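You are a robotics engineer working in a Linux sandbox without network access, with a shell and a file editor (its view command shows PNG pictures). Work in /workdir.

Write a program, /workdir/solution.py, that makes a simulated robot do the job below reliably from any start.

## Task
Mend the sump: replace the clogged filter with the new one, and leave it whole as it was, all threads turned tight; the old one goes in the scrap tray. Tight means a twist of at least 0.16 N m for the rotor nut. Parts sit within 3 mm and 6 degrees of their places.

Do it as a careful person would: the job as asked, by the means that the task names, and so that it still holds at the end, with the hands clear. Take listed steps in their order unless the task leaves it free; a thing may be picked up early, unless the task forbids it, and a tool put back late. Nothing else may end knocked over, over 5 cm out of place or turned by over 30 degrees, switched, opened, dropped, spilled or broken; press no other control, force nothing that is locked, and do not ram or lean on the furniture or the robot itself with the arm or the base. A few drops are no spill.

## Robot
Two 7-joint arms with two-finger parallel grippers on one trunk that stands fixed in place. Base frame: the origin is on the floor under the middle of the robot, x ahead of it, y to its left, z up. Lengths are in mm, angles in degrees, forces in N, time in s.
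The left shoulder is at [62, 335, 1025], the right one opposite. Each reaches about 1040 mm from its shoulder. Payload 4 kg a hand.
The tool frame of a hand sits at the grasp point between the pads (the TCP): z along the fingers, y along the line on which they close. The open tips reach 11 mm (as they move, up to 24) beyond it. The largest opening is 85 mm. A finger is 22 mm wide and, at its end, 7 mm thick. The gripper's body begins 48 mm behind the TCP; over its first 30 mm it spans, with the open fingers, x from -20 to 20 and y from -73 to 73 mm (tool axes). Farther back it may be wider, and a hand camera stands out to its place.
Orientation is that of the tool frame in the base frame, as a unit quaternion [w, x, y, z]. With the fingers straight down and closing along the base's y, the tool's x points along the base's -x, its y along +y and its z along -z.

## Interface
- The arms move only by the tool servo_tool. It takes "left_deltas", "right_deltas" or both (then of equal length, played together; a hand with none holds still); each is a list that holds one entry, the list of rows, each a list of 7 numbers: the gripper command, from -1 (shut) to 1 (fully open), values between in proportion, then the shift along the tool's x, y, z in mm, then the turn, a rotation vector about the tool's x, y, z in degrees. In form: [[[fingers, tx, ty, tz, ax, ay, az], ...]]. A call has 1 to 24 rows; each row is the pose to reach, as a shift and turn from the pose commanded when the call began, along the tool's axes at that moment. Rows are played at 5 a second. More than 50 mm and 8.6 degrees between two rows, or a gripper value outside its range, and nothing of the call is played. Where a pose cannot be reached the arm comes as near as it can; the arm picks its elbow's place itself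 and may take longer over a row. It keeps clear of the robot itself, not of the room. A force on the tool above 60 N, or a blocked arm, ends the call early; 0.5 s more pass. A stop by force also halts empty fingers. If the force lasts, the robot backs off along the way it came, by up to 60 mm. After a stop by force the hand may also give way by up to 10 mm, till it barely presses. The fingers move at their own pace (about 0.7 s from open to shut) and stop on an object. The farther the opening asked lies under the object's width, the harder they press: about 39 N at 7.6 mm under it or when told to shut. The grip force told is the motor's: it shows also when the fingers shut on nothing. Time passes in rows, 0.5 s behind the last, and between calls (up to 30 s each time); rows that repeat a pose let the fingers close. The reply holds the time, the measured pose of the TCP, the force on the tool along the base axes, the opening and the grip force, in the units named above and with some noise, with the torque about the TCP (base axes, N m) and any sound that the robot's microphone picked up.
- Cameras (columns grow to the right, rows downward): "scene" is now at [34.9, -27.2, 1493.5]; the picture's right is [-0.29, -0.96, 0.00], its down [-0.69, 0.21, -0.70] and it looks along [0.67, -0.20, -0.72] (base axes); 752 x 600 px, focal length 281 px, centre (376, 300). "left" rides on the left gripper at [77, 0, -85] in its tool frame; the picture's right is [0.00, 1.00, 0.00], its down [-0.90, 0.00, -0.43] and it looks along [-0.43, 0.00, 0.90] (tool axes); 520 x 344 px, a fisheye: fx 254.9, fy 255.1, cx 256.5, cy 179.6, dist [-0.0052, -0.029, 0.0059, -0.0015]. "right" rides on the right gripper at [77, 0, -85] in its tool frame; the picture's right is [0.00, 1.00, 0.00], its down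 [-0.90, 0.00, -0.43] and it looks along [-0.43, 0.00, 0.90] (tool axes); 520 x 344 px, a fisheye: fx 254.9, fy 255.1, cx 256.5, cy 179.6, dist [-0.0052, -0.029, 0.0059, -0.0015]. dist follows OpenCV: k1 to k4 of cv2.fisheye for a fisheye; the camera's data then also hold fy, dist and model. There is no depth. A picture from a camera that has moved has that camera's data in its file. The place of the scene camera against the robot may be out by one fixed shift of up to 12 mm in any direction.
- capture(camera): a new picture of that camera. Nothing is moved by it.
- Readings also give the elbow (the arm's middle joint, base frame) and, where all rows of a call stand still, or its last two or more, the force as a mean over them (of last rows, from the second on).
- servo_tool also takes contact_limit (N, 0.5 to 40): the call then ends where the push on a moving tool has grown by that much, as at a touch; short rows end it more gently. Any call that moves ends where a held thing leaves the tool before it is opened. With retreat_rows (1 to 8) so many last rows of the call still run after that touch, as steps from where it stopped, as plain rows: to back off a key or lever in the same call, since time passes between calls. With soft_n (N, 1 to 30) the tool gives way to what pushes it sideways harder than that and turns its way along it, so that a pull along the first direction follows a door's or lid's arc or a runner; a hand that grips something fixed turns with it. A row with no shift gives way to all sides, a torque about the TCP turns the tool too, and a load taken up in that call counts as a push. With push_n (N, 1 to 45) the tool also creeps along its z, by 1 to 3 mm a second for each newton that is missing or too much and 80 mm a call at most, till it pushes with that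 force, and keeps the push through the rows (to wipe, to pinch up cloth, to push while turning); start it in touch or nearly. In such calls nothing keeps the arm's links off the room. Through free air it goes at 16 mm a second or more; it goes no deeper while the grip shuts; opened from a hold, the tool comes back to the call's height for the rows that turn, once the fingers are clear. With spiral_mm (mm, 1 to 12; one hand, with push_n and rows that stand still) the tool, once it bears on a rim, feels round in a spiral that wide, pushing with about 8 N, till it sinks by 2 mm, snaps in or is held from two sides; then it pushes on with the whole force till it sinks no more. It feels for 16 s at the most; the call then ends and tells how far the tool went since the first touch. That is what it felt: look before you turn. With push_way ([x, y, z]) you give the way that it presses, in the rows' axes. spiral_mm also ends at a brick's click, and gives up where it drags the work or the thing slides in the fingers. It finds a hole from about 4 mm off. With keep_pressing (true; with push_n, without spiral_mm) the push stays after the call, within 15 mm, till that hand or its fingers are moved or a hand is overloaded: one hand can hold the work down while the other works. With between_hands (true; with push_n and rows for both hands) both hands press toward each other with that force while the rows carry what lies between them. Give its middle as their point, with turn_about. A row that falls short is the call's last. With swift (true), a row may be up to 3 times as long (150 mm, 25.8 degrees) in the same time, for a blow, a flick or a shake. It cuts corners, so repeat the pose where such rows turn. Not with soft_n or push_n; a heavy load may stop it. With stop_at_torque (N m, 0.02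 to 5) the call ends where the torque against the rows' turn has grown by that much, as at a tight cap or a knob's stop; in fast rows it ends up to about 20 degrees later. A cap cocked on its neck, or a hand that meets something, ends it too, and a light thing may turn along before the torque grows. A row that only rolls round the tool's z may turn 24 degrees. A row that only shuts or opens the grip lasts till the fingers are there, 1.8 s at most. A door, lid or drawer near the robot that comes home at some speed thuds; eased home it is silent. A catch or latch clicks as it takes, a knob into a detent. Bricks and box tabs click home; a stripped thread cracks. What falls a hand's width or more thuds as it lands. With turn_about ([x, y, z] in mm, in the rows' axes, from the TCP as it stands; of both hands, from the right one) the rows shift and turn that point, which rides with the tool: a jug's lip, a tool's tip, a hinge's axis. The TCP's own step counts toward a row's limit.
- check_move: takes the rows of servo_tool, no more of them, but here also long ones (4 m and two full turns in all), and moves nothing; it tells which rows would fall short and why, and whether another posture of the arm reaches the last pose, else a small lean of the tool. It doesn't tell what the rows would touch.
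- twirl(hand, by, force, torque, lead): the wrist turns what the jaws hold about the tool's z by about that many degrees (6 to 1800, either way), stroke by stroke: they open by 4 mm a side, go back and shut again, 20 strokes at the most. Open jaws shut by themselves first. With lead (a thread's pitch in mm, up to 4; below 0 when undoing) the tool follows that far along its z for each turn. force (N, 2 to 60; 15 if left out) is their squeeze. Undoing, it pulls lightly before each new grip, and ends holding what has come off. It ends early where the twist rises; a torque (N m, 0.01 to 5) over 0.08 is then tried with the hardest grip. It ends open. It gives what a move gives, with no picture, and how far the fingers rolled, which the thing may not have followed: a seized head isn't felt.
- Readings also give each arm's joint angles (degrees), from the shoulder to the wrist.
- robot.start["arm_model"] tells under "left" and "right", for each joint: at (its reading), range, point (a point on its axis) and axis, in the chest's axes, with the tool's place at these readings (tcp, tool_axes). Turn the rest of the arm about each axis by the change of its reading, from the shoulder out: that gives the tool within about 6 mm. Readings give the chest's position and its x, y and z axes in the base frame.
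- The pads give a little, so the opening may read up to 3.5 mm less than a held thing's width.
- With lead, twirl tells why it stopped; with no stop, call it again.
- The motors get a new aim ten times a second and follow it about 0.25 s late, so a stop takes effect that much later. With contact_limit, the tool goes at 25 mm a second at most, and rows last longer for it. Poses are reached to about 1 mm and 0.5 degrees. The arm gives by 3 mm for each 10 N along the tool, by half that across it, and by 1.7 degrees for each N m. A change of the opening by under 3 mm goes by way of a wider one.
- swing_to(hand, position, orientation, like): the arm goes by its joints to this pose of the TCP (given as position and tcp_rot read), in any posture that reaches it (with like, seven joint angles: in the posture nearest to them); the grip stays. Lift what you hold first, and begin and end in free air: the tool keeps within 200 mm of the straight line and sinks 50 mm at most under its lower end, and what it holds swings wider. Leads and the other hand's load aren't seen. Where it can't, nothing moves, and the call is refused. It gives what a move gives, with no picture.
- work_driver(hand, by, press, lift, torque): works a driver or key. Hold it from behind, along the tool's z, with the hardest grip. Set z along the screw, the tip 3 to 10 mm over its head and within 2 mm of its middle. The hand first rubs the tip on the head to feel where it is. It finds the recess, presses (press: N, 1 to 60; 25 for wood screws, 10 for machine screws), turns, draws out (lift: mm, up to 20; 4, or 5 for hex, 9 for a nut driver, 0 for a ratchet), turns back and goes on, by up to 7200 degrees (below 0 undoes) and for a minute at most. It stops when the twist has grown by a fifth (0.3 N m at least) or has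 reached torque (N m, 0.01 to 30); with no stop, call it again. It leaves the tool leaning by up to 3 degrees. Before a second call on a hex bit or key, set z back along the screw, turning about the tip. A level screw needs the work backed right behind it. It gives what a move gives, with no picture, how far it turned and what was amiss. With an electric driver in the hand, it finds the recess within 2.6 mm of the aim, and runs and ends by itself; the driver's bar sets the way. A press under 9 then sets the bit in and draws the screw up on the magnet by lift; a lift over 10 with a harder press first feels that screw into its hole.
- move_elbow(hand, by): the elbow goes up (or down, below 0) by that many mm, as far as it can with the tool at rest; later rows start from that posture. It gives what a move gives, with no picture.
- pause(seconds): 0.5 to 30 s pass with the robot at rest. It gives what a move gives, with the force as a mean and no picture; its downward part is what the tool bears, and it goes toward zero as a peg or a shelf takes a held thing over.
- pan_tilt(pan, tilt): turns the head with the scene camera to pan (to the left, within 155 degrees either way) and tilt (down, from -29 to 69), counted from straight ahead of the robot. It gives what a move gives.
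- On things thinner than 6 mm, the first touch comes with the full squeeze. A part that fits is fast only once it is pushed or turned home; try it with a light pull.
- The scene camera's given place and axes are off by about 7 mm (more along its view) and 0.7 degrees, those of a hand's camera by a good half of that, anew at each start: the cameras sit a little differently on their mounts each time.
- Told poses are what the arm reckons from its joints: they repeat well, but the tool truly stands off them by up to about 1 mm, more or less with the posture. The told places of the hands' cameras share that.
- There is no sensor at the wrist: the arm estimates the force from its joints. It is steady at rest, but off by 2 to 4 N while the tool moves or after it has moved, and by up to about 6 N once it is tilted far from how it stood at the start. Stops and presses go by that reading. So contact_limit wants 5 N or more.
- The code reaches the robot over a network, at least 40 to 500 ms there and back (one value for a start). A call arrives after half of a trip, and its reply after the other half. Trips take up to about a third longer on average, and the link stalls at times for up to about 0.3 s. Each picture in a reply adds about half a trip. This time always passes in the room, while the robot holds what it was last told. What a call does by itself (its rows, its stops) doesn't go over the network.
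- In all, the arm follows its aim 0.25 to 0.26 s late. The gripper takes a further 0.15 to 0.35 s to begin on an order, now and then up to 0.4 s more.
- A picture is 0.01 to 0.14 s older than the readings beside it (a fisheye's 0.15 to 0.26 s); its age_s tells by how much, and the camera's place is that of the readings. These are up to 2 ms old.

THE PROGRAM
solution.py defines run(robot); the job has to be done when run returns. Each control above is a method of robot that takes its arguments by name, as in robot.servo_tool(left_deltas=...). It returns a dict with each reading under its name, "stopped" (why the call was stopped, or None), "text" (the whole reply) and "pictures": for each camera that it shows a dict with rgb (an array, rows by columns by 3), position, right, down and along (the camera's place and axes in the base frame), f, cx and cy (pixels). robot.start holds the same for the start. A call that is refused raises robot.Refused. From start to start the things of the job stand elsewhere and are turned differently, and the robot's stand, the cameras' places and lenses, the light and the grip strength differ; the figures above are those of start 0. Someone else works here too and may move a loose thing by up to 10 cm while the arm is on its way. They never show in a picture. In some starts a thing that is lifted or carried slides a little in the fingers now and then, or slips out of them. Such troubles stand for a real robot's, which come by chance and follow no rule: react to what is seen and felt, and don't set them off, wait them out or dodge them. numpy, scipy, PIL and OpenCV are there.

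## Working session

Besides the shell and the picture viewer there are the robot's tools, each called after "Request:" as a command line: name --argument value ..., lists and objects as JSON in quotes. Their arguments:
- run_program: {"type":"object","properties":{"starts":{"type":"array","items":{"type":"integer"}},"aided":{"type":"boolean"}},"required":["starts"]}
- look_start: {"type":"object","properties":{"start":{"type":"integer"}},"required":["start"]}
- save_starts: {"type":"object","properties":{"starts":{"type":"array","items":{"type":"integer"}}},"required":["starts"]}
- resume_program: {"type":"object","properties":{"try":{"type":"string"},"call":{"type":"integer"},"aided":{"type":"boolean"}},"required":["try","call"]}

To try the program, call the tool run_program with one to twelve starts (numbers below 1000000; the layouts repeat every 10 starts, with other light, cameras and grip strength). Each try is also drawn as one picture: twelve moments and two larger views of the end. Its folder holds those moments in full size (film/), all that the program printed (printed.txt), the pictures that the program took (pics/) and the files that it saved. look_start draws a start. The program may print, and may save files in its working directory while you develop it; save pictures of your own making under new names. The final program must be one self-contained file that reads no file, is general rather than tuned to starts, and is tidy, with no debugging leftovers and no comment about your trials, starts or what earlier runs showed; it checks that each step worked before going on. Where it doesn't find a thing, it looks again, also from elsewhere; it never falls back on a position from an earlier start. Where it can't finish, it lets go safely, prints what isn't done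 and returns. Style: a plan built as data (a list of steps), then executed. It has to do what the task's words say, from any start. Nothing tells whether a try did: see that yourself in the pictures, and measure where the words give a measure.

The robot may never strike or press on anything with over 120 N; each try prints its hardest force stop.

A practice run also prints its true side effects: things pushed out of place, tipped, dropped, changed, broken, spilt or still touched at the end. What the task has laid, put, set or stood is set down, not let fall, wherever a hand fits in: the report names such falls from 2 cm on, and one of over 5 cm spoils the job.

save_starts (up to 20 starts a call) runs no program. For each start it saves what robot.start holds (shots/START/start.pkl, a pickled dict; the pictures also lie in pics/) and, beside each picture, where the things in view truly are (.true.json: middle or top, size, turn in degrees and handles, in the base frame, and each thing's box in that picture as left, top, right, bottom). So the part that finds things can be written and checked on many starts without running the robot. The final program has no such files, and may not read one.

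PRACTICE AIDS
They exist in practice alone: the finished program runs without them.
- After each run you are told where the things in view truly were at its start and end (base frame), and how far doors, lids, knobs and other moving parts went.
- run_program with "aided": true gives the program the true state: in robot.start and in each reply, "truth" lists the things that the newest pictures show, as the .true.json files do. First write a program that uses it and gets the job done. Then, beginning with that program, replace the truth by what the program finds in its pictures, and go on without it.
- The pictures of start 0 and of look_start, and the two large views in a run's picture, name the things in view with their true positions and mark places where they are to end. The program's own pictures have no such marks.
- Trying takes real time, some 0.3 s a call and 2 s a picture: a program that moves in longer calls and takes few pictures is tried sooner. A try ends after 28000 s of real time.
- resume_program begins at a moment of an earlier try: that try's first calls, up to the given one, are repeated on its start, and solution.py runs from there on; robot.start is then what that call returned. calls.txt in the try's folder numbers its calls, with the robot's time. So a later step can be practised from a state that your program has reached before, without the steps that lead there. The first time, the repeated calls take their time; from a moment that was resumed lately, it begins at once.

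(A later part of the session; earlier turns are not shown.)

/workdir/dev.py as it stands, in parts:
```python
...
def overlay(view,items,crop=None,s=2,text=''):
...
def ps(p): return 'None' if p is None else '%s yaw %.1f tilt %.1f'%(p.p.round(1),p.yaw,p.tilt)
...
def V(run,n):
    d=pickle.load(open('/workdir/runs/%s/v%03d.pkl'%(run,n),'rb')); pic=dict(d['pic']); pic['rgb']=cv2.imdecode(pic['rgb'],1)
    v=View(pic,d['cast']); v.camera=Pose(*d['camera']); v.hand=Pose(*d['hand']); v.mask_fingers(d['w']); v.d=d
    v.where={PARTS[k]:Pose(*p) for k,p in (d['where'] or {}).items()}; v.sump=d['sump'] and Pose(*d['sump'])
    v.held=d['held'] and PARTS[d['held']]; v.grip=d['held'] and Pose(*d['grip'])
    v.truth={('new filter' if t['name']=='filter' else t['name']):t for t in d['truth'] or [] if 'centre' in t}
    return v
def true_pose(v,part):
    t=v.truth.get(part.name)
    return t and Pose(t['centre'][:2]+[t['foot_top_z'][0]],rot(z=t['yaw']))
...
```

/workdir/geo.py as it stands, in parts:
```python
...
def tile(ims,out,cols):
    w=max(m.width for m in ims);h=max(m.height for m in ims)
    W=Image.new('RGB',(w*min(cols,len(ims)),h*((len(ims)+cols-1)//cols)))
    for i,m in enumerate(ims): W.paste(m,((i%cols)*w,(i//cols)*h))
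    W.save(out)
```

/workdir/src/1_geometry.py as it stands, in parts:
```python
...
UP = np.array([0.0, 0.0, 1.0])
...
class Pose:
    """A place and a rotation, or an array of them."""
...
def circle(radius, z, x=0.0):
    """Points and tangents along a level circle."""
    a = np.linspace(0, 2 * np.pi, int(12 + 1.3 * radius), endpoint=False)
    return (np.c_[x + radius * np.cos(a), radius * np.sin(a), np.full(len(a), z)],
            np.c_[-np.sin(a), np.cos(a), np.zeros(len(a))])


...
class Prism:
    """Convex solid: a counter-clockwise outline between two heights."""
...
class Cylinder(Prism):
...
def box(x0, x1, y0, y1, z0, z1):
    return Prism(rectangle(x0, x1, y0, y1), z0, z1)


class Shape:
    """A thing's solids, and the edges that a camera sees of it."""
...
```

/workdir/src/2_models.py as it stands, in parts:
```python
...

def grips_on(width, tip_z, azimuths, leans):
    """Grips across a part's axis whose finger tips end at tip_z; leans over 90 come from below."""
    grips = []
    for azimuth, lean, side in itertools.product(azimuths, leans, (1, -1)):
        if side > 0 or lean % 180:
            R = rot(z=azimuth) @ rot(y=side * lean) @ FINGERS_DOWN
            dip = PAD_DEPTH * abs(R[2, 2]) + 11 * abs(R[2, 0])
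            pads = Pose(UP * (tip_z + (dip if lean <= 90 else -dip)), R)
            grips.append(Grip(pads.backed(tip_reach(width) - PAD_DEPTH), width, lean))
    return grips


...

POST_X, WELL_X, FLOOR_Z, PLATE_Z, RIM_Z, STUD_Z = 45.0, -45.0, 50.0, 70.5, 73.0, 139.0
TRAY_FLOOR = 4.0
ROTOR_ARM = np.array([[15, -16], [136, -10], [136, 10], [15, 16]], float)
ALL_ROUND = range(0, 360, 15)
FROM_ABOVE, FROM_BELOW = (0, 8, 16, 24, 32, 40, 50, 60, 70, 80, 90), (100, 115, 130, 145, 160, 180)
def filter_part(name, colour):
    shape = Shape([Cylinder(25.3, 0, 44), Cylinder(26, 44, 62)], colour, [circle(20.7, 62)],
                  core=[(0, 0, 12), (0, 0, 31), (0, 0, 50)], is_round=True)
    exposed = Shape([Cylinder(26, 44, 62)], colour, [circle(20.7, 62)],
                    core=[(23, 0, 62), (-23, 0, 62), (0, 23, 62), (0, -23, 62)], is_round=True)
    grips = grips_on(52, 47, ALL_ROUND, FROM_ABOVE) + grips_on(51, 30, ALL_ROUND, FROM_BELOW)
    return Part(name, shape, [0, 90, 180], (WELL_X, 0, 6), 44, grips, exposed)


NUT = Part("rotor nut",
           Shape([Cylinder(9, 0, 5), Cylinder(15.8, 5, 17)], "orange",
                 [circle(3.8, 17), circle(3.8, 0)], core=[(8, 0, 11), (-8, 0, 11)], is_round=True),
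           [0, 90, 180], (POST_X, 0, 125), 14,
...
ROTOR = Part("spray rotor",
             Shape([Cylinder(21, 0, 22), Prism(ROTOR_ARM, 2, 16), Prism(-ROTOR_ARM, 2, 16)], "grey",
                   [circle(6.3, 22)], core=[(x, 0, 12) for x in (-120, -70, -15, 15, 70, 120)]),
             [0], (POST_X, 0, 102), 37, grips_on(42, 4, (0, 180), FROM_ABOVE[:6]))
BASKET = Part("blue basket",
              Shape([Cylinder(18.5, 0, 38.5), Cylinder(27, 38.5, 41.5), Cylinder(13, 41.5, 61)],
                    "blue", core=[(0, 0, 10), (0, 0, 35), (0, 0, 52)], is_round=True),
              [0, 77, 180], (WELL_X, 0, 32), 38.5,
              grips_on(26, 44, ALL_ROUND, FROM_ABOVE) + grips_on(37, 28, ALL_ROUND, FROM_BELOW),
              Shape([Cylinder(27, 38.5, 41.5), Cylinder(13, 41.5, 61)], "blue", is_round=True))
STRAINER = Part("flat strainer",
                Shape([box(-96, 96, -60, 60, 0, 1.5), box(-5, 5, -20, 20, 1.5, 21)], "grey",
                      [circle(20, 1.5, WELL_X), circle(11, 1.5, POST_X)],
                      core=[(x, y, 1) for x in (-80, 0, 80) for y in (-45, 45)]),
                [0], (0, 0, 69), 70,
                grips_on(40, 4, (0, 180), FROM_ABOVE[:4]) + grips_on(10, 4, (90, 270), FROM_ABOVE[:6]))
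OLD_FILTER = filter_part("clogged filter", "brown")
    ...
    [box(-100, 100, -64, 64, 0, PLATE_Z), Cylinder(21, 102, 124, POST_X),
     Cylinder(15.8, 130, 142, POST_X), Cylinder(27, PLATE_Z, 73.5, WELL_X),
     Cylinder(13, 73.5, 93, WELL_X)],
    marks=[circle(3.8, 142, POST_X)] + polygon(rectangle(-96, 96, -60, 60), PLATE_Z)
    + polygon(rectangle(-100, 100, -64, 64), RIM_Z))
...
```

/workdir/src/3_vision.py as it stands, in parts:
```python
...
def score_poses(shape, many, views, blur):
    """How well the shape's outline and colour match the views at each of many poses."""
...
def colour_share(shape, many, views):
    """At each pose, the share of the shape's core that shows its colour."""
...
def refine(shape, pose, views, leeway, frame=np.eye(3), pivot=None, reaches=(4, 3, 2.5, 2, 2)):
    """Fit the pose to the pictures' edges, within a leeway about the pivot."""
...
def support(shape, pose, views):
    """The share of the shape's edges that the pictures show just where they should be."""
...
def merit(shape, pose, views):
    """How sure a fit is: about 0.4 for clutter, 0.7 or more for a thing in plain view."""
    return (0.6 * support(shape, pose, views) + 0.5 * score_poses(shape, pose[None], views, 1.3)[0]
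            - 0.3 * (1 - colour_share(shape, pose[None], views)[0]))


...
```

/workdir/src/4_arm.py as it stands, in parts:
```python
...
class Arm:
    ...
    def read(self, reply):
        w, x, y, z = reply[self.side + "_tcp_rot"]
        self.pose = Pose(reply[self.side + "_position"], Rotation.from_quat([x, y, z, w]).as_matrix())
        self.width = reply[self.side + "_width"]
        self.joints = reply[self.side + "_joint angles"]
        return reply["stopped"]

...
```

```bash
cd /workdir && cat dev.py devtail.py mk.sh tune.py
```

```text
import glob,pickle,time,sys
from PIL import Image,ImageDraw
exec(''.join(open(f).read() for f in sorted(glob.glob('/workdir/src/[1-9]_*.py'))))
from geo import tile
def overlay(view,items,crop=None,s=2,text=''):
    H,W=view.usable.shape
    im=(255*(view.rgb/255.)**.7); im[view.usable==0]*=[1,.6,.6]
    m=Image.fromarray(im.astype('uint8')).resize((int(W*s),int(H*s)),Image.BICUBIC); d=ImageDraw.Draw(m)
    for shape,pose in items:
        if pose is None: continue
        P,T,o=shape.outline(pose.inv()(view.camera.p))
        for (u,v),k in zip((view.project(pose(P))+.5)*s,o): d.ellipse([u-.8,v-.8,u+.8,v+.8],fill=(255,0,0) if k else (255,255,0))
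    if crop: m=m.crop([int(k*s) for k in crop])
    ImageDraw.Draw(m).text((3,3),text,fill=(0,255,255)); return m
def ps(p): return 'None' if p is None else '%s yaw %.1f tilt %.1f'%(p.p.round(1),p.yaw,p.tilt)
def drawmap(b,extra=(),text=''):
    im=np.zeros(b.green.shape+(3,),np.uint8); im[b.top()>0]=(60,60,60); im[b.green>0]=(60,130,60)
    im[b.footprint(HOUSING,b.sump)]=(150,150,150)
    for p,pose in b.where.items():
        if b.height(p.shape,pose)<10: im[b.footprint(p.shape,pose)]=(200,60,60)
    for p,pose in b.kept.items(): im[b.footprint(p.shape,pose)]=(80,120,255)
    i,j=b.index(b.arm.shoulder); cv2.circle(im,(int(j),int(i)),140,(255,255,0),1)
    m=Image.fromarray(im[125:275,30:285][::-1,::-1]).resize((510,300),Image.NEAREST); ImageDraw.Draw(m).text((3,3),text); return m
PARTS={p.name:p for p in (NUT,ROTOR,BASKET,STRAINER,OLD_FILTER,NEW_FILTER,TRAY,LEAFLET)}
def V(run,n):
    d=pickle.load(open('/workdir/runs/%s/v%03d.pkl'%(run,n),'rb')); pic=dict(d['pic']); pic['rgb']=cv2.imdecode(pic['rgb'],1)
    v=View(pic,d['cast']); v.camera=Pose(*d['camera']); v.hand=Pose(*d['hand']); v.mask_fingers(d['w']); v.d=d
    v.where={PARTS[k]:Pose(*p) for k,p in (d['where'] or {}).items()}; v.sump=d['sump'] and Pose(*d['sump'])
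    v.held=d['held'] and PARTS[d['held']]; v.grip=d['held'] and Pose(*d['grip'])
    v.truth={('new filter' if t['name']=='filter' else t['name']):t for t in d['truth'] or [] if 'centre' in t}
    return v
def true_pose(v,part):
    t=v.truth.get(part.name)
    return t and Pose(t['centre'][:2]+[t['foot_top_z'][0]],rot(z=t['yaw']))
def nums(run): return sorted(int(f[-7:-4]) for f in glob.glob('/workdir/runs/%s/v*.pkl'%run))
def rectify(v,pose,z,xr,yr,s=5,grid=10):
    xs=np.arange(xr[0],xr[1],1/s); ys=np.arange(yr[1],yr[0],-1/s); X,Y=np.meshgrid(xs,ys)
    px=np.float32(v.project(pose(np.dstack([X,Y,np.full(X.shape,z)]))))
    im=cv2.remap(v.rgb,px[...,0],px[...,1],cv2.INTER_CUBIC); lo,hi=np.percentile(im,[1,99.5]); im=(np.clip((im-lo)/(hi-lo),0,1)**.8*255).astype('uint8')
    m=Image.fromarray(im); d=ImageDraw.Draw(m)
    for x in range(int(np.ceil(xr[0]/grid))*grid,xr[1],grid):
        d.text(((x-xr[0])*s-5,0),str(x),fill=(255,255,0))
        for y in range(int(np.ceil(yr[0]/grid))*grid,yr[1],grid):
            u,w=(x-xr[0])*s,(yr[1]-y)*s; d.ellipse([u-1,w-1,u+1,w+1],fill=(255,0,0))
    return m
def rebuild(run,n):
    s=int(run.split('start')[1])%10
    class R: start=pickle.load(open(f'/workdir/shots/{s}/start.pkl','rb'))
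    J=Job(R); J.arm=J.arms[1]; v=V(run,n); b=J.bench=Bench(v.sump,J.arm)
    ns=[k for k in nums(run) if k<=n]
    corr=v.told.inv()@v.camera
    for k in ns[1:]:
        u=V(run,k); u.camera=u.told@corr; b.add_view(u)
    b.where=dict(v.where); J.arm.pose=v.hand; J.arm.width=v.d['w']
    return J,v


# ======== development logging
import pickle as _pk, time as _tm, traceback as _tb
_LOG=open('log.txt','w'); _VIEWS=[]; _ST={'t':0,'n':0,'truth':None,'pic':0}
def _log(*a):
    print('%3d %6.1f'%(_ST['n'],_ST['t']),*a,file=_LOG,flush=True)
def _ps(p): return 'None' if p is None else '%s y%.1f t%.1f'%(p.p.round(1),p.yaw,p.tilt)
def _tr(part):
    n={'new filter':'filter'}.get(part.name,part.name)
    for t in _ST['truth'] or []:
        if t['name']==n and 'centre' in t: return 'TRUE %s y%s t%s z%s'%(t['centre'],t['yaw'],t['tilt'],t['foot_top_z'][0])
    return ''
class _Robot:
    def __init__(s,r): s.r=r; s.start=r.start; s.Refused=r.Refused
    def __getattr__(s,k):
        f=getattr(s.r,k)
        def g(**a):
            try: r=f(**a)
            except s.Refused as e: _log('REFUSED',k,e); raise
            _ST['n']+=1; _ST['t']=r.get('time_s',_ST['t'])
            if k=='capture': _ST['truth']=r.get('truth'); _ST['pic']=r['pictures'][a['camera']]; _ST['cam']=a['camera']
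            else:
                o={x:(y if not isinstance(y,list) else '') for x,y in a.items() if not x.endswith('deltas')}
                rows=a.get('right_deltas') or a.get('left_deltas')
                extra=[l for l in r['text'].split('\n') if l.split(':')[0] not in r and l.strip()]
                snd={x:r[x] for x in r if 'sound' in x or 'heard' in x}
                _log('   .',k,len(rows[0]) if rows else '',o or '',r['right_position'],'F',r['right_force'],'w',r['right_width'],'q',[round(q) for q in r['right_joint angles']],*(['STOP:',r['stopped']] if r['stopped'] else []),snd or '',' | '.join(extra)[:300])
                new={x:r[x] for x in r if x not in s.start and x not in snd and 'allow a turn' not in x and 'mean force' not in x}
                if new: _log('     +',new)
            return r
        return g
def _wrap(cls,name,after):
    f=getattr(cls,name)
    def g(self,*a,**k):
        t=_tm.process_time(); r=f(self,*a,**k); after(self,a,r,_tm.process_time()-t); return r
    setattr(cls,name,g)
def _snap(j,a,v,dt):
    b=j.bench; T=lambda p:(p.p,p.R)
    pic=dict(_ST['pic']); pic['rgb']=cv2.imencode('.png',np.asarray(pic['rgb']))[1]
    _pk.dump(dict(pic=pic,cast=j.casts[_ST['cam']],hand=T(v.hand),camera=T(v.camera),w=(a[0] if a else j.arm).width,held=j.held and j.held.name,
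        grip=j.held and T(j.grip.pose),where=b and {p.name:T(q) for p,q in b.where.items()},sump=b and T(b.sump),truth=_ST['truth']),open('v%03d.pkl'%_ST['n'],'wb'))
_wrap(Scout,'snap',_snap)
_wrap(Scout,'measure_sump',lambda j,a,r,dt:_log('SUMP',_ps(r[0]),j.correction.p.round(1),_tr(STRAINER)))
_wrap(Scout,'recognise',lambda j,a,r,dt:_log('SEE',a[0].name,'%.2f'%r[0],_ps(r[1]),_tr(a[0]),'%.1fs'%dt))
_wrap(Job,'choose_grip',lambda j,a,r,dt:_log('PLAN',a[0].name,r[0],'lean',r[1][0].lean,'open',r[1][1],'wind %.0f'%j.arm.wind(j.bench.where[a[0]]@r[1][0].pose),'->',_ps(r[1][2]),'wind %.0f'%j.arm.wind(r[1][2]@r[1][0].pose),'%.1fs'%dt))
_fih=find_in_hand
def find_in_hand(part,expected,pads,view):
    p=_fih(part,expected,pads,view); H=view.hand.R
    _log('INHAND',part.name,'%.2f'%merit(part.shape,p,[view]),'d',((p.p-expected.p)@H).round(1),'rot',(rotvec(p.R@expected.R.T)@H).round(1),_ps(p),_tr(part)); return p
_wrap(Job,'put',lambda j,a,r,dt:_log('PUT',a[0],r))
_ins=Job.insert
def _insert(j,target):
    _log('INSERT',j.held.name,_ps(target),'hand',(target@j.grip.pose).p.round(1)); _ins(j,target)
Job.insert=_insert
_ti=Trouble.__init__
def _tinit(s,*a): _log('TROUBLE',*a); _ti(s,*a)
Trouble.__init__=_tinit
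_run=run
def run(robot):
    try: _run(_Robot(robot))
    except Exception: _log(_tb.format_exc()); raise
    _log('END')
#!/bin/sh
cd /workdir; cat src/[1-9]_*.py > solution.py; [ "$1" = final ] || cat devtail.py "$@" >> solution.py; python3 -m py_compile solution.py && rm -rf __pycache__; wc -l solution.py
from dev import *
import re
B={
'spray rotor':(dict(r=21,w0=16.6,w1=10.6,L=138,z0=3,z1=18,bore=6.3,top=22),lambda r,w0,w1,L,z0,z1,bore,top:(lambda A:Shape([Cylinder(r,0,top),Prism(A,z0,z1),Prism(-A,z0,z1)],'grey',[circle(bore,top)]))(np.array([[13,-w0],[L,-w1],[L,w1],[13,w0]]))),
'flat strainer':(dict(a=96,b=60,t=2,x0=0,x1=10,w=20,top=21,r1=21,r2=11),lambda a,b,t,x0,x1,w,top,r1,r2:Shape([box(-a,a,-b,b,0,t),box(x0,x1,-w,w,t,top)],'grey',[circle(r1,t,-45),circle(r2,t,45)])),
'rotor nut':(dict(r=15.8,z0=6,top=17,bore=3.8),lambda r,z0,top,bore:Shape([Cylinder(9,0,z0),Cylinder(r,z0,top)],'orange',[circle(bore,top)],is_round=True)),
'blue basket':(dict(r0=17.5,rf=27,z0=39,z1=42,rk=12,top=61),lambda r0,rf,z0,z1,rk,top:Shape([Cylinder(r0,0,z0),Cylinder(rf,z0,z1),Cylinder(rk,z1,top)],'blue',is_round=True)),
'new filter':(dict(r0=23.6,r1=26,z0=46,top=62,ri=21),lambda r0,r1,z0,top,ri:Shape([Cylinder(r0,0,z0),Cylinder(r1,z0,top)],'grey',[circle(ri,top)],is_round=True)),
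}
def samples(name,runs):
    out=[]; part=PARTS[name]
    for run in runs:
        first=True
        for l in open(f'runs/{run}/log.txt'):
            m=re.match(r' *(\d+) +[\d.]+ (SEE|INHAND|PLAN) '+name,l)
            if not m: continue
            if m[2]=='PLAN': first=True; continue
            v=V(run,int(m[1])); t=true_pose(v,part)
            if t is None or v.truth[name]['tilt']>2: continue
            if m[2]=='SEE':
                if t.p[2]>742 and name not in('rotor nut','spray rotor'): continue
                t=t.raised(v.sump.p[2]-740)
                if length(t.p-v.camera.p)<300: out.append((v,t,(5,5,.3,0,0,0 if part.shape.is_round else 2),np.eye(3)))
            elif first:
                first=False; out.append((v,v.hand@v.grip.inv(),(1,.2,.3,.2,.5,0 if part.shape.is_round else 1),v.hand.R))
    return out
def quality(shape,S,poses,fit):
    tot=0;new=[]
    for (v,t,lee,fr),p in zip(S,poses):
        if fit: p=refine(shape,t,[v],lee,fr,reaches=(4,3,2,2))
        new.append(p); _,off,w,_=edge_equations(shape,p,v,4)
        tot+=(np.minimum(1,3*w)*np.exp(-(off/.9)**2)).mean()
    return tot/len(S),new
if __name__=='__main__':
  runs=[r.split('/')[1] for pat in sys.argv[2:] for r in sorted(glob.glob('runs/'+pat))]
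  for name in sys.argv[1].split(','):
    th,f=B[name]; S=samples(name,runs); S=S[::max(1,len(S)//30)]
    q,poses=quality(f(**th),S,S,True); print(name,len(S),'%.3f'%q)
    for step in (.5,.3,.2):
        for k in th:
            c=[th[k]+d*step for d in (0,-1,1,-2,2)]
            th[k]=round(c[np.argmax([quality(f(**{**th,k:x}),S,poses,False)[0] for x in c])],2)
        q,poses=quality(f(**th),S,poses,True); print('  %.3f'%q,th,flush=True)
```

```bash
cd /workdir && ls runs | tail -8 && grep -v '    \. ' runs/012_start7/log.txt | cut -c1-200 | head -120
```

```text
011_start5
011_start6
011_start7
011_start8
011_start9
012_start0
012_start2
012_start7
  5   19.6      + {"right joints allow a turn about the tool's z of": [180.0, -190.0]}
  7   23.5      + {"right joints allow a turn about the tool's z of": [90.0, -280.0]}
  9   25.8      + {"right joints allow a turn about the tool's z of": [130.0, -310.0]}
 11   29.6      + {"right joints allow a turn about the tool's z of": [220.0, -220.0]}
 13   33.4      + {"right joints allow a turn about the tool's z of": [310.0, -130.0]}
 15   35.6      + {"right joints allow a turn about the tool's z of": [270.0, -100.0]}
 17   39.4      + {"right joints allow a turn about the tool's z of": [180.0, -190.0]}
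 18   39.4 SUMP [ 718.9 -154.8  739.8] y-89.9 t0.0 [ 1.  -1.9  5.3] TRUE [718.0, -155.0, 819.0] y-90.0 t0 z809.0
 19   54.5      + {"right joints allow a turn about the tool's z of": [180.0, -190.0]}
 20   54.5 SEE new filter 0.92 [628.5 149.5 740.1] y3.8 t0.0 TRUE [627.0, 149.0, 771.0] y-123.0 t0 z740.0 0.2s
 21   60.4      + {"right joints allow a turn about the tool's z of": [190.0, -190.0]}
 22   60.4 SEE scrap tray 0.91 [ 682.6 -504.5  739.8] y55.7 t0.0 TRUE [680.0, -504.0, 757.0] y-125.0 t0 z740.0 0.2s
 23   64.8      + {"right joints allow a turn about the tool's z of": [180.0, -180.0]}
 24   64.8 SEE rotor nut 0.99 [ 719.4 -199.7  864.8] y-89.9 t0.0 TRUE [718.0, -200.0, 874.0] y-90.0 t0 z865.0 0.0s
 24   64.8 PLAN rotor nut on the bench lean 0 open 48 wind 0 -> [ 598.9 -139.8  739.8] y15.0 t0.0 wind -4 0.1s
 25   66.7      + {"right joints allow a turn about the tool's z of": [180.0, -190.0]}
 26   66.7 SEE rotor nut 0.97 [ 718.7 -200.1  864.8] y11.0 t0.0 TRUE [718.0, -200.0, 874.0] y-90.0 t0 z865.0 0.0s
 27   68.3      + {"right joints allow a turn about the tool's z of": [180.0, -190.0]}
 28   69.4      + {"right joints allow a turn about the tool's z of": [180.0, -190.0]}
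 29   71.9      + {"right joints allow a turn about the tool's z of": [180.0, -190.0]}
 30   73.0      + {"right joints allow a turn about the tool's z of": [180.0, -190.0]}
 31   74.1      + {"right joints allow a turn about the tool's z of": [180.0, -190.0]}
 32   75.3      + {"right joints allow a turn about the tool's z of": [180.0, -190.0]}
 33   77.0      + {'left_mean force': [1.53, -2.06, -0.55], 'right_mean force': [0.62, -2.16, 1.82], "right joints allow a turn about the tool's z of": [180.0, -190.0]}
 34  147.1      + {'left_mean force': [0.81, -1.65, -1.11], 'right_mean force': [0.51, -1.67, 2.31], 'fingers rolled': -711.0, 'strokes': 6}
 35  218.9      + {'left_mean force': [1.64, -0.62, -0.53], 'right_mean force': [0.47, 0.02, 0.77], 'fingers rolled': -720.0, 'strokes': 5}
 36  290.7      + {'left_mean force': [1.62, -0.58, -0.99], 'right_mean force': [0.45, -0.48, 1.21], 'fingers rolled': -720.0, 'strokes': 5}
 37  310.2      + {'fingers rolled': -180.0, 'strokes': 2}
 38  311.5      + {"right joints allow a turn about the tool's z of": [350.0, -10.0]}
 39  317.2      + {"right joints allow a turn about the tool's z of": [200.0, -210.0]}
 40  319.2      + {"right joints allow a turn about the tool's z of": [210.0, -210.0]}
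 41  319.2 INHAND rotor nut 0.90 d [-2.4  0.1  1.3] rot [ 0.  -1.6 -0. ] [ 596.4 -139.8  815.2] y14.9 t1.5 TRUE [598.0, -140.0, 825.0] y-97.0 t0 z817.0
 42  320.9      + {"right joints allow a turn about the tool's z of": [210.0, -210.0]}
 43  320.9 INHAND rotor nut 0.92 d [-0.5  0.1  0.5] rot [ 0.  -0.7  0. ] [ 598.1 -139.7  816.9] y14.9 t0.9 TRUE [600.0, -140.0, 827.0] y-97.0 t2 z818.0
 44  325.3      + {"right joints allow a turn about the tool's z of": [210.0, -220.0]}
 45  327.7      + {"right joints allow a turn about the tool's z of": [210.0, -220.0], 'stopped in row 9 (right hand)': "the force on the tool changed by as much as was asked; the commanded pose now l
 46  329.0      + {'left_mean force': [1.99, -0.51, -0.5], 'right_mean force': [0.39, -2.61, 3.55], "right joints allow a turn about the tool's z of": [210.0, -220.0]}
 47  331.1      + {"right joints allow a turn about the tool's z of": [210.0, -220.0]}
 48  331.1 SEE rotor nut 0.93 [ 601.3 -139.   739.8] y15.0 t0.0 TRUE [600.0, -139.0, 748.0] y-97.0 t0 z740.0 0.1s
 48  331.1 PUT on the bench True
 49  334.4      + {"right joints allow a turn about the tool's z of": [190.0, -180.0]}
 50  334.4 SEE spray rotor 0.66 [ 718.8 -199.5  841.9] y-89.9 t0.0 TRUE [718.0, -200.0, 853.0] y-90.0 t0 z842.0 2.9s
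 50  334.4 PLAN spray rotor on the bench lean 0 open 58 wind 79 -> [658.9  25.2 739.8] y-120.0 t0.0 wind 29 0.1s
 51  341.0      + {"right joints allow a turn about the tool's z of": [270.0, -100.0]}
 52  341.0 SEE spray rotor 0.63 [ 718.5 -199.4  841.9] y-89.7 t0.0 TRUE [718.0, -200.0, 853.0] y-90.0 t0 z842.0 6.3s
 53  348.9      + {"right joints allow a turn about the tool's z of": [270.0, -100.0]}
 54  350.0      + {"right joints allow a turn about the tool's z of": [270.0, -100.0]}
 55  351.1      + {"right joints allow a turn about the tool's z of": [270.0, -110.0]}
 56  353.6      + {"right joints allow a turn about the tool's z of": [270.0, -110.0]}
 57  354.7      + {"right joints allow a turn about the tool's z of": [270.0, -110.0]}
 58  355.8      + {"right joints allow a turn about the tool's z of": [270.0, -110.0]}
 59  356.9      + {"right joints allow a turn about the tool's z of": [270.0, -110.0]}
 60  358.9      + {'left_mean force': [1.32, -2.01, -0.38], 'right_mean force': [0.07, -0.63, 1.8], "right joints allow a turn about the tool's z of": [270.0, -110.0]}
 61  361.5      + {"right joints allow a turn about the tool's z of": [270.0, -100.0]}
 62  365.5      + {"right joints allow a turn about the tool's z of": [210.0, -150.0]}
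 63  365.5 INHAND spray rotor 0.70 d [ 2.7  0.1 -3.8] rot [0.1 1.5 0.7] [660.   28.  819.5] y-121.0 t1.4 TRUE [658.0, 25.0, 827.0] y-121.0 t1 z815.0
 64  367.1      + {"right joints allow a turn about the tool's z of": [210.0, -150.0]}
 65  367.1 INHAND spray rotor 0.72 d [-0.1  0.1  0.3] rot [ 0.   0.2 -0.1] [658.8  25.6 816.7] y-119.9 t0.7 TRUE [657.0, 22.0, 825.0] y-120.0 t1 z811.0
 66  371.5      + {"right joints allow a turn about the tool's z of": [220.0, -150.0]}
 67  373.6      + {"right joints allow a turn about the tool's z of": [220.0, -150.0], 'stopped in row 7 (right hand)': "the force on the tool changed by as much as was asked; the commanded pose now l
 68  374.9      + {'left_mean force': [1.58, -2.37, -0.3], 'right_mean force': [2.46, 0.26, 1.67], "right joints allow a turn about the tool's z of": [220.0, -150.0]}
 69  376.9      + {"right joints allow a turn about the tool's z of": [210.0, -150.0]}
 70  376.9 SEE spray rotor 0.79 [658.3  22.  740. ] y-120.2 t0.0 TRUE [657.0, 21.0, 751.0] y-120.0 t0 z740.0 0.2s
 70  376.9 PUT on the bench True
 71  380.6      + {"right joints allow a turn about the tool's z of": [180.0, -180.0]}
 72  380.6 SEE blue basket 0.99 [ 718.2 -109.3  771.8] y-89.9 t0.0 TRUE [718.0, -110.0, 802.0] y-90.0 t0 z772.0 0.0s
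 72  380.6 PLAN blue basket on the bench lean 0 open 42 wind 0 -> [ 658.9 -664.8  739.8] y-30.0 t0.0 wind -0 0.2s
 73  382.9      + {"right joints allow a turn about the tool's z of": [180.0, -180.0]}
 74  382.9 SEE blue basket 0.95 [ 717.9 -109.8  771.9] y18.4 t0.0 TRUE [718.0, -110.0, 802.0] y-90.0 t0 z772.0 0.0s
 75  384.5      + {"right joints allow a turn about the tool's z of": [180.0, -180.0]}
 76  385.6      + {"right joints allow a turn about the tool's z of": [180.0, -180.0]}
 77  388.1      + {"right joints allow a turn about the tool's z of": [180.0, -180.0]}
 78  389.2      + {"right joints allow a turn about the tool's z of": [180.0, -180.0]}
 79  390.2      + {"right joints allow a turn about the tool's z of": [190.0, -180.0]}
 80  391.3      + {"right joints allow a turn about the tool's z of": [190.0, -180.0]}
 81  392.8      + {'left_mean force': [1.27, -1.82, -0.01], 'right_mean force': [1.11, 0.08, 1.93], "right joints allow a turn about the tool's z of": [190.0, -180.0]}
 82  395.7      + {"right joints allow a turn about the tool's z of": [180.0, -180.0]}
 83  399.5      + {"right joints allow a turn about the tool's z of": [180.0, -180.0]}
 84  405.0      + {"right joints allow a turn about the tool's z of": [180.0, -180.0]}
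 85  406.3      + {"right joints allow a turn about the tool's z of": [180.0, -180.0]}
 86  406.3 INHAND blue basket 0.81 d [-1.4  0.   0.7] rot [-0. -2.  0.] [ 657.9 -663.5  815.5] y-29.9 t1.7 TRUE [660.0, -665.0, 847.0] y-138.0 t0 z816.0
 87  408.0      + {"right joints allow a turn about the tool's z of": [190.0, -180.0]}
 88  408.0 INHAND blue basket 0.79 d [0.  0.  0.1] rot [-0.   0.1 -0. ] [ 659.  -664.6  816.7] y-30.4 t0.2 TRUE [660.0, -666.0, 848.0] y-139.0 t2 z817.0
 89  412.3      + {"right joints allow a turn about the tool's z of": [190.0, -190.0]}
 90  414.9      + {"right joints allow a turn about the tool's z of": [190.0, -190.0], 'stopped in row 9 (right hand)': "the force on the tool changed by as much as was asked; the commanded pose now l
 91  416.5      + {'left_mean force': [1.44, -1.44, -1.13], 'right_mean force': [0.34, 0.64, 3.82], "right joints allow a turn about the tool's z of": [190.0, -190.0]}
 92  418.6      + {"right joints allow a turn about the tool's z of": [190.0, -190.0]}
 93  418.6 SEE blue basket 0.91 [ 659.7 -664.6  740. ] y-29.8 t0.0 TRUE [660.0, -665.0, 770.0] y-138.0 t0 z740.0 0.1s
 93  418.6 PUT on the bench True
 94  423.6      + {"right joints allow a turn about the tool's z of": [190.0, -180.0]}
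 95  423.6 SEE flat strainer 0.61 [ 919.2 -180.4  739.8] y89.9 t0.0 TRUE [718.0, -155.0, 819.0] y-90.0 t0 z809.0 2.8s
 96  429.7      + {"right joints allow a turn about the tool's z of": [150.0, -220.0]}
 97  429.7 SEE flat strainer 0.38 [1179.4 -135.3  739.8] y-13.8 t0.0 TRUE [718.0, -155.0, 819.0] y-90.0 t0 z809.0 5.3s
 98  440.5      + {"right joints allow a turn about the tool's z of": [270.0, -100.0]}
 99  440.5 SEE flat strainer 0.67 [ 718.6 -154.6  808.9] y-89.8 t0.0 TRUE [718.0, -155.0, 819.0] y-90.0 t0 z809.0 4.2s
 99  440.5 PLAN flat strainer on the bench lean 0 open 56 wind 75 -> [ 718.9 -349.8  739.8] y180.0 t0.0 wind 2 0.1s
100  446.6      + {"right joints allow a turn about the tool's z of": [260.0, -110.0]}
101  446.6 SEE flat strainer 0.50 [ 718.7 -154.4  809. ] y-89.9 t0.0 TRUE [718.0, -155.0, 819.0] y-90.0 t0 z809.0 4.7s
102  452.9      + {"right joints allow a turn about the tool's z of": [260.0, -110.0]}
103  455.4      + {"right joints allow a turn about the tool's z of": [260.0, -110.0]}
104  456.5      + {"right joints allow a turn about the tool's z of": [260.0, -110.0]}
105  457.6      + {"right joints allow a turn about the tool's z of": [260.0, -110.0]}
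106  458.7      + {"right joints allow a turn about the tool's z of": [260.0, -110.0]}
107  460.6      + {'left_mean force': [2.06, -2.44, -0.55], 'right_mean force': [-0.56, 0.57, 0.77], "right joints allow a turn about the tool's z of": [260.0, -110.0]}
108  464.8      + {"right joints allow a turn about the tool's z of": [260.0, -110.0]}
109  469.8      + {"right joints allow a turn about the tool's z of": [200.0, -190.0]}
110  469.8 INHAND flat strainer 0.72 d [-0.3  0.1 -2.6] rot [-0.1  0.6 -0.3] [ 718.2 -349.5  819.5] y-179.8 t0.7 TRUE [718.0, -350.0, 828.0] y180.0 t0 z817.0
111  471.4      + {"right joints allow a turn about the tool's z of": [200.0, -190.0]}
112  471.4 INHAND flat strainer 0.72 d [-0.1  0.1 -0.1] rot [-0.   0.1 -0. ] [ 718.9 -349.8  817. ] y179.8 t0.3 TRUE [719.0, -350.0, 825.0] y179.0 t1 z814.0
113  475.7      + {"right joints allow a turn about the tool's z of": [200.0, -190.0]}
114  477.9      + {"right joints allow a turn about the tool's z of": [200.0, -190.0], 'stopped in row 7 (right hand)': "the force on the tool changed by as much as was asked; the commanded pose now l
115  479.1      + {'left_mean force': [1.32, -1.66, -0.44], 'right_mean force': [2.41, 0.02, 1.6], "right joints allow a turn about the tool's z of": [200.0, -190.0]}
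116  481.2      + {"right joints allow a turn about the tool's z of": [200.0, -190.0]}
117  481.2 SEE flat strainer 0.66 [ 718.6 -349.5  740.2] y179.1 t0.0 TRUE [718.0, -349.0, 750.0] y179.0 t0 z740.0 0.9s
117  481.2 PUT on the bench True
118  486.6      + {"right joints allow a turn about the tool's z of": [190.0, -190.0]}
119  486.6 SEE clogged filter 1.03 [ 718.9 -109.8  745.9] y-89.9 t0.0 TRUE [718.0, -110.0, 777.0] y-90.0 t0 z746.0 0.0s
119  486.6 PLAN clogged filter in the scrap tray lean 0 open 68 wind 30 -> [ 682.6 -504.5  743.8] y-49.3 t0.0 wind -3 0.1s
120  488.8      + {"right joints allow a turn about the tool's z of": [210.0, -150.0]}
121  488.8 SEE clogged filter 0.97 [ 718.6 -109.5  746. ] y18.3 t0.0 TRUE [718.0, -110.0, 777.0] y-90.0 t0 z746.0 0.0s
```

```bash
cd /workdir && cat t4.py && cat t3.py | head -60; ls runs/012_start7 | head -30
```

```text
from t3 import *
ims=[]
for s in map(int,sys.argv[1:]):
    D,J,vs,S=load(s); t=time.time(); scene=vs[0]; views=vs[3:]
    rough=sumps_in(vs[:2])[0]
    it=iter(views); J.arm=J.arms[1]; J.arm.move=lambda *a,**k:None; J.snap=lambda:next(it)
    sump,views=J.measure_sump(rough); print(s,'sump',(sump.p-S).round(2),'%.2f'%sump.yaw,'%.1fs'%(time.time()-t))
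    b=J.bench=Bench(sump,J.arm)
    for v in views: b.add_view(v)
    for part in (LEAFLET,NEW_FILTER,TRAY):
        t=time.time(); f=[J.find_on_bench(part,[v],sump.p,700,part.rests[:1]) for v in views[::2]+[scene]*(part is TRAY)]
        sc,pose=max(f,key=lambda f:f[0]); print('  ',part.name,['%.2f'%x[0] for x in f],ps(pose),'%.1fs'%(time.time()-t))
        if sc>MAYBE: b.where[part]=pose
    t=time.time(); 
    for k in (NUT,ROTOR,BASKET,STRAINER):
        w=dict(b.where)
    b.keep_room([STRAINER,ROTOR,BASKET,NUT]); print('  kept',{p.name:ps(q) for p,q in b.kept.items()},'%.1fs'%(time.time()-t))
    ims.append(drawmap(b,text=str(s)))
tile(ims,'v/a.png',3)
from dev import *
def load(s):
    D=pickle.load(open(f'runs/011_start{s}/survey.pkl','rb'))
    class R: start=D['start']
    J=Job(R); vs=[]
    for sh in D['shots']:
        v=View(sh['pic'],J.casts[sh['cam']])
        if sh['p'] is not None: v.hand=Pose(sh['p'],sh['R']); v.mask_fingers(sh['w'])
        vs.append(v)
    T={t['name']:t for t in D['start']['truth']}
    return D,J,vs,np.array(T['flat strainer']['centre'][:2]+[740.])
if __name__=='__main__':
  for s in range(10):
    D,J,vs,S=load(s)
    print(s,S,[ps(p) for p in sumps_in([vs[0],vs[1]])],'|',[ps(p) for p in sumps_in([vs[0],vs[3]])],{k:c.round(2) for k,c in J.casts.items()})
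calls.txt
film
film.png
log.txt
pics
printed.txt
solution.py
v004.pkl
v006.pkl
v008.pkl
v010.pkl
v012.pkl
v014.pkl
v016.pkl
v018.pkl
v020.pkl
v022.pkl
v024.pkl
v026.pkl
v041.pkl
v043.pkl
v048.pkl
v050.pkl
v052.pkl
v063.pkl
v065.pkl
v070.pkl
v072.pkl
v074.pkl
v086.pkl
```

```bash
cd /workdir && python3 - <<'E'
import re
def sub(f,a,b,n=1):
    s=open(f).read(); assert a in s,(f,a); open(f,'w').write(s.replace(a,b) if n==0 else s.replace(a,b,n))
m='src/2_models.py'
sub(m,'ROTOR_ARM = np.array([[15, -16], [136, -10], [136, 10], [15, 16]], float)','ROTOR_ARM = np.array([[13, -16.6], [138, -10.7], [138, 10.7], [13, 16.6]])')
sub(m,'''    shape = Shape([Cylinder(25.3, 0, 44), Cylinder(26, 44, 62)], colour, [circle(20.7, 62)],''','''    shape = Shape([Cylinder(23.6, 0, 46), Cylinder(26, 46, 62.5)], colour, [circle(21, 62.5)],''')
sub(m,'''Shape([Cylinder(26, 44, 62)], colour, [circle(20.7, 62)],''','''Shape([Cylinder(26, 46, 62.5)], colour, [circle(21, 62.5)],''')
sub(m,'grips_on(51, 30, ALL_ROUND, FROM_BELOW)','grips_on(48, 30, ALL_ROUND, FROM_BELOW)')
sub(m,'''Shape([Cylinder(9, 0, 5), Cylinder(15.8, 5, 17)], "orange",
                 [circle(3.8, 17), circle(3.8, 0)]''','''Shape([Cylinder(9, 0, 5.5), Cylinder(15.8, 5.5, 17)], "orange",
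                 [circle(4.1, 17), circle(4.1, 0)]''')
sub(m,'Prism(ROTOR_ARM, 2, 16), Prism(-ROTOR_ARM, 2, 16)','Prism(ROTOR_ARM, 3, 18), Prism(-ROTOR_ARM, 3, 18)')
sub(m,'Shape([Cylinder(18.5, 0, 38.5), Cylinder(27, 38.5, 41.5), Cylinder(13, 41.5, 61)],','Shape([Cylinder(17.6, 0, 39.7), Cylinder(27.2, 39.7, 42.5), Cylinder(12.2, 42.5, 61)],')
sub(m,'Shape([Cylinder(27, 38.5, 41.5), Cylinder(13, 41.5, 61)], "blue", is_round=True)','Shape([Cylinder(27.2, 39.7, 42.5), Cylinder(12.2, 42.5, 61)], "blue", is_round=True)')
sub(m,'grips_on(37, 28, ALL_ROUND, FROM_BELOW)','grips_on(36, 28, ALL_ROUND, FROM_BELOW)')
sub(m,'''Shape([box(-96, 96, -60, 60, 0, 1.5), box(-5, 5, -20, 20, 1.5, 21)], "grey",
                      [circle(20, 1.5, WELL_X), circle(11, 1.5, POST_X)],''','''Shape([box(-96, 96, -60, 60, 0, 2.2), box(0, 10, -20, 20, 2.2, 21)], "grey",
                      [circle(21, 2.2, WELL_X), circle(10.8, 2.2, POST_X)],''')
sub(m,'''grips_on(40, 4, (0, 180), FROM_ABOVE[:4]) + grips_on(10, 4, (90, 270), FROM_ABOVE[:6]))''','''grips_on(40, 4, (0, 180), FROM_ABOVE[:4], 5) + grips_on(10, 4, (90, 270), FROM_ABOVE[:6], 5))''')
sub(m,'def grips_on(width, tip_z, azimuths, leans):','def grips_on(width, tip_z, azimuths, leans, x=0.0):')
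sub(m,'pads = Pose(UP * (tip_z + (dip if lean <= 90 else -dip)), R)','pads = Pose((x, 0, tip_z + (dip if lean <= 90 else -dip)), R)')
sub(m,'''Cylinder(27, PLATE_Z, 73.5, WELL_X),
     Cylinder(13, 73.5, 93, WELL_X)]''','''Cylinder(27.2, 71.7, 74.5, WELL_X),
     Cylinder(12.2, 74.5, 93, WELL_X)]''')
sub(m,'Cylinder(15.8, 130, 142, POST_X)','Cylinder(15.8, 130.5, 142, POST_X)')
sub(m,'marks=[circle(3.8, 142, POST_X)]','marks=[circle(4.1, 142, POST_X)]')
sub(m,'50.0, 70.5, 73.0, 139.0','50.0, 71.2, 73.0, 139.0')
sub('devtail.py',"""and 'allow a turn' not in x and 'mean force' not in x}""","""and 'allow a turn' not in x and 'mean force' not in x and 'stopped in' not in x}""")
E
cat > hl <<'E'
#!/bin/sh
grep -v -e '    \. ' -e '     + ' /workdir/runs/$1/log.txt | cut -c1-${2:-190}
E
chmod +x hl; ./hl 012_start7 | tail -42; time python3 t4.py 0 1 2 3 4 5 6 7 8 9 | grep -e sump -e leaflet
```

```text
276  925.4 PLAN flat strainer in the sump lean 0 open 56 wind 2 -> [ 718.9 -154.8  808.8] y-89.9 t0.0 wind 75 0.0s
278  927.9 SEE flat strainer 0.62 [ 719.1 -350.4  740.1] y179.3 t0.0 TRUE [718.0, -350.0, 750.0] y179.0 t0 z740.0 1.5s
286  947.9 INHAND flat strainer 0.64 d [ 0.1  0.1 -1.6] rot [-0.  -0.1 -0.1] [ 718.3 -154.4  888. ] y-89.9 t0.3 TRUE [718.0, -155.0, 897.0] y-90.0 t0 z886.0
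288  949.7 INHAND flat strainer 0.69 d [-0.1  0.1 -0.4] rot [-0.  -0.1 -0. ] [ 719.3 -154.4  887.4] y-89.9 t0.2 TRUE [719.0, -155.0, 896.0] y-90.0 t0 z885.0
288  949.7 INSERT flat strainer [ 718.9 -154.8  808.8] y-89.9 t0.0 hand [ 718.8 -154.6  833.7]
298  983.9 SEE flat strainer 0.47 [ 719.  -154.3  808.9] y-89.8 t0.0 TRUE [718.0, -155.0, 819.0] y-90.0 t0 z809.0 4.2s
298  983.9 PUT in the sump False
300  991.8 SEE flat strainer 0.67 [ 918.7 -166.3  739.8] y89.9 t0.0 TRUE [718.0, -155.0, 819.0] y-90.0 t0 z809.0 3.3s
302  998.3 SEE flat strainer 0.41 [1197.3 -116.1  739.8] y-46.4 t0.0 TRUE [718.0, -155.0, 819.0] y-90.0 t0 z809.0 7.2s
304 1011.0 SEE flat strainer 0.59 [ 718.  -154.3  808.9] y-89.5 t0.0 TRUE [718.0, -155.0, 819.0] y-90.0 t0 z809.0 6.3s
306 1019.8 SEE flat strainer 0.62 [ 718.3 -154.4  808.9] y-89.7 t0.0 TRUE [718.0, -155.0, 819.0] y-90.0 t0 z809.0 5.2s
306 1019.8 PLAN flat strainer in the sump lean 0 open 56 wind 76 -> [ 718.9 -154.8  808.8] y-89.9 t0.0 wind 75 0.0s
308 1027.5 SEE flat strainer 0.45 [ 718.8 -154.3  809. ] y-89.8 t0.0 TRUE [718.0, -155.0, 819.0] y-90.0 t0 z809.0 5.3s
308 1027.5 TROUBLE it is no longer where it was seen
310 1036.5 SEE flat strainer 0.69 [ 919.2 -168.   739.8] y90.0 t0.0 TRUE [718.0, -155.0, 819.0] y-90.0 t0 z809.0 3.4s
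312 1043.2 SEE flat strainer 0.33 [ 952.5 -320.5  739.8] y179.3 t0.0 TRUE [718.0, -155.0, 819.0] y-90.0 t0 z809.0 7.6s
314 1056.2 SEE flat strainer 0.59 [ 718.5 -154.5  808.9] y-89.5 t0.0 TRUE [718.0, -155.0, 819.0] y-90.0 t0 z809.0 5.6s
316 1064.3 SEE flat strainer 0.63 [ 718.1 -154.4  808.9] y-89.5 t0.0 TRUE [718.0, -155.0, 819.0] y-90.0 t0 z809.0 4.1s
316 1064.3 PLAN flat strainer in the sump lean 0 open 56 wind 76 -> [ 718.9 -154.8  808.8] y-89.9 t0.0 wind 75 0.0s
318 1070.8 SEE flat strainer 0.47 [ 718.8 -154.4  809. ] y-89.8 t0.0 TRUE [718.0, -155.0, 819.0] y-90.0 t0 z809.0 5.1s
318 1070.8 TROUBLE it is no longer where it was seen
320 1079.6 SEE flat strainer 0.64 [ 919.  -167.3  739.8] y90.0 t0.0 TRUE [718.0, -155.0, 819.0] y-90.0 t0 z809.0 3.5s
322 1086.3 SEE flat strainer 0.39 [1198.6  -95.5  739.8] y-36.9 t0.0 TRUE [718.0, -155.0, 819.0] y-90.0 t0 z809.0 6.2s
324 1097.9 SEE flat strainer 0.59 [ 718.3 -154.6  808.9] y-89.5 t0.0 TRUE [718.0, -155.0, 819.0] y-90.0 t0 z809.0 3.8s
326 1104.2 SEE flat strainer 0.63 [ 717.9 -154.6  808.9] y-89.6 t0.0 TRUE [718.0, -155.0, 819.0] y-90.0 t0 z809.0 3.5s
326 1104.2 PLAN flat strainer in the sump lean 0 open 56 wind 76 -> [ 718.9 -154.8  808.8] y-89.9 t0.0 wind 75 0.0s
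328 1110.1 SEE flat strainer 0.47 [ 719.  -154.2  808.9] y-89.7 t0.0 TRUE [718.0, -155.0, 819.0] y-90.0 t0 z809.0 4.1s
328 1110.1 TROUBLE it is no longer where it was seen
330 1117.8 SEE flat strainer 0.67 [ 918.9 -166.8  739.8] y90.0 t0.0 TRUE [718.0, -155.0, 819.0] y-90.0 t0 z809.0 3.1s
332 1124.2 SEE flat strainer 0.34 [ 952.5 -322.   739.8] y-179.9 t0.0 TRUE [718.0, -155.0, 819.0] y-90.0 t0 z809.0 5.6s
334 1135.3 SEE flat strainer 0.60 [ 718.3 -154.6  808.9] y-89.5 t0.0 TRUE [718.0, -155.0, 819.0] y-90.0 t0 z809.0 5.4s
334 1135.3 PLAN flat strainer in the sump lean 0 open 56 wind 76 -> [ 718.9 -154.8  808.8] y-89.9 t0.0 wind 75 0.0s
336 1142.6 SEE flat strainer 0.48 [ 718.8 -154.2  808.9] y-89.6 t0.0 TRUE [718.0, -155.0, 819.0] y-90.0 t0 z809.0 4.5s
336 1142.6 TROUBLE it is no longer where it was seen
338 1150.7 SEE flat strainer 0.60 [ 918.9 -166.9  739.8] y89.9 t0.0 TRUE [718.0, -155.0, 819.0] y-90.0 t0 z809.0 3.2s
340 1157.2 SEE flat strainer 0.36 [879.4 143.6 739.8] y-97.1 t0.0 TRUE [718.0, -155.0, 819.0] y-90.0 t0 z809.0 7.7s
342 1170.3 SEE flat strainer 0.61 [ 718.4 -154.6  808.9] y-89.4 t0.0 TRUE [718.0, -155.0, 819.0] y-90.0 t0 z809.0 6.0s
342 1170.3 PLAN flat strainer in the sump lean 0 open 56 wind 76 -> [ 718.9 -154.8  808.8] y-89.9 t0.0 wind 75 0.0s
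344 1178.2 SEE flat strainer 0.45 [ 718.8 -154.2  808.9] y-89.9 t0.0 TRUE [718.0, -155.0, 819.0] y-90.0 t0 z809.0 5.1s
344 1178.2 TROUBLE it is no longer where it was seen
344 1178.2 TROUBLE the flat strainer could not be put in the sump
345 1187.3 END
0 sump [-0.18  0.74 -0.67] -90.01 1.2s
   leaflet ['0.61', '0.78', '0.90', '0.56'] [ 958.4 -286.4  871.3] yaw -82.5 tilt 63.0 8.6s
1 sump [ 0.59  0.04 -0.34] -90.17 1.2s
   leaflet ['0.62', '0.71', '0.81', '0.56'] [1010.1 -103.   871.6] yaw -79.8 tilt 63.0 6.2s
2 sump [-0.52  0.44 -1.66] -89.91 1.1s
   leaflet ['0.59', '0.68', '0.90', '0.42'] [ 903.1 -272.8  870.3] yaw -87.3 tilt 63.0 7.3s
3 sump [ 0.45  0.38 -0.74] -90.41 1.0s
   leaflet ['0.64', '0.51', '0.86', '0.69'] [969.9 -20.6 871.3] yaw -86.5 tilt 63.0 7.2s
4 sump [-0.14  0.47 -1.89] -90.20 1.0s
   leaflet ['0.71', '0.72', '0.42', '0.79'] [ 848.9 -135.7  870. ] yaw -89.0 tilt 63.0 11.0s
5 sump [ 0.1  -0.97 -0.98] -90.11 1.7s
   leaflet ['0.71', '0.79', '0.50', '0.66'] [ 849.4 -375.5  870.9] yaw -88.7 tilt 63.0 11.5s
6 sump [ 0.07  0.25 -0.14] -89.68 1.0s
   leaflet ['0.57', '0.74', '0.76', '0.66'] [ 981.7 -353.3  871.7] yaw -82.7 tilt 63.0 7.4s
7 sump [ 0.75  0.17 -0.04] -90.12 1.0s
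   leaflet ['0.72', '0.59', '0.80', '0.61'] [ 930.4 -152.6  871.9] yaw -90.6 tilt 63.0 10.5s
8 sump [-0.12  0.56 -0.75] -90.02 1.0s
   leaflet ['0.58', '0.80', '0.84', '0.61'] [ 978.3 -149.7  871.2] yaw -93.3 tilt 63.0 7.2s
9 sump [ 1.08  0.13 -1.08] -89.95 1.3s
   leaflet ['0.79', '0.69', '0.78', '0.68'] [564.   25.8 870.8] yaw -89.9 tilt 63.0 8.8s
real	2m9.598s
user	2m18.238s
sys	0m4.408s
```

```bash
cd /workdir && cat > t5.py <<'E'
from dev import *
ims=[]
for run,n,part in (('012_start7',308,STRAINER),('012_start7',300,STRAINER),('012_start7',52,ROTOR),('012_start7',110,STRAINER)):
    v=V(run,n); pose=true_pose(v,part)
    pose=refine(part.shape,pose,[v],(2,2,.3,0,0,2))
    print(n,ps(pose),'merit %.2f support %.2f score %.2f colour %.2f'%(merit(part.shape,pose,[v]),support(part.shape,pose,[v]),score_poses(part.shape,pose[None],[v],1.3)[0],colour_share(part.shape,pose[None],[v])[0]))
    ims.append(overlay(v,[(part.shape,pose)],s=1.8,text=str(n)))
tile(ims,'v/a.png',2)
E
python3 t5.py
```

```text
308 [ 718.2 -154.5  809.3] yaw -89.3 tilt 0.0 merit 0.64 support 0.71 score 0.43 colour 1.00
300 [ 718.3 -154.1  808.9] yaw -89.3 tilt 0.0 merit 0.68 support 0.79 score 0.40 colour 1.00
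52 [ 718.5 -199.4  842.1] yaw -89.9 tilt 0.0 merit 0.81 support 0.87 score 0.58 colour 1.00
110 [ 718.2 -349.9  817.6] yaw -179.8 tilt 0.0 merit 0.82 support 0.83 score 0.64 colour 1.00
```

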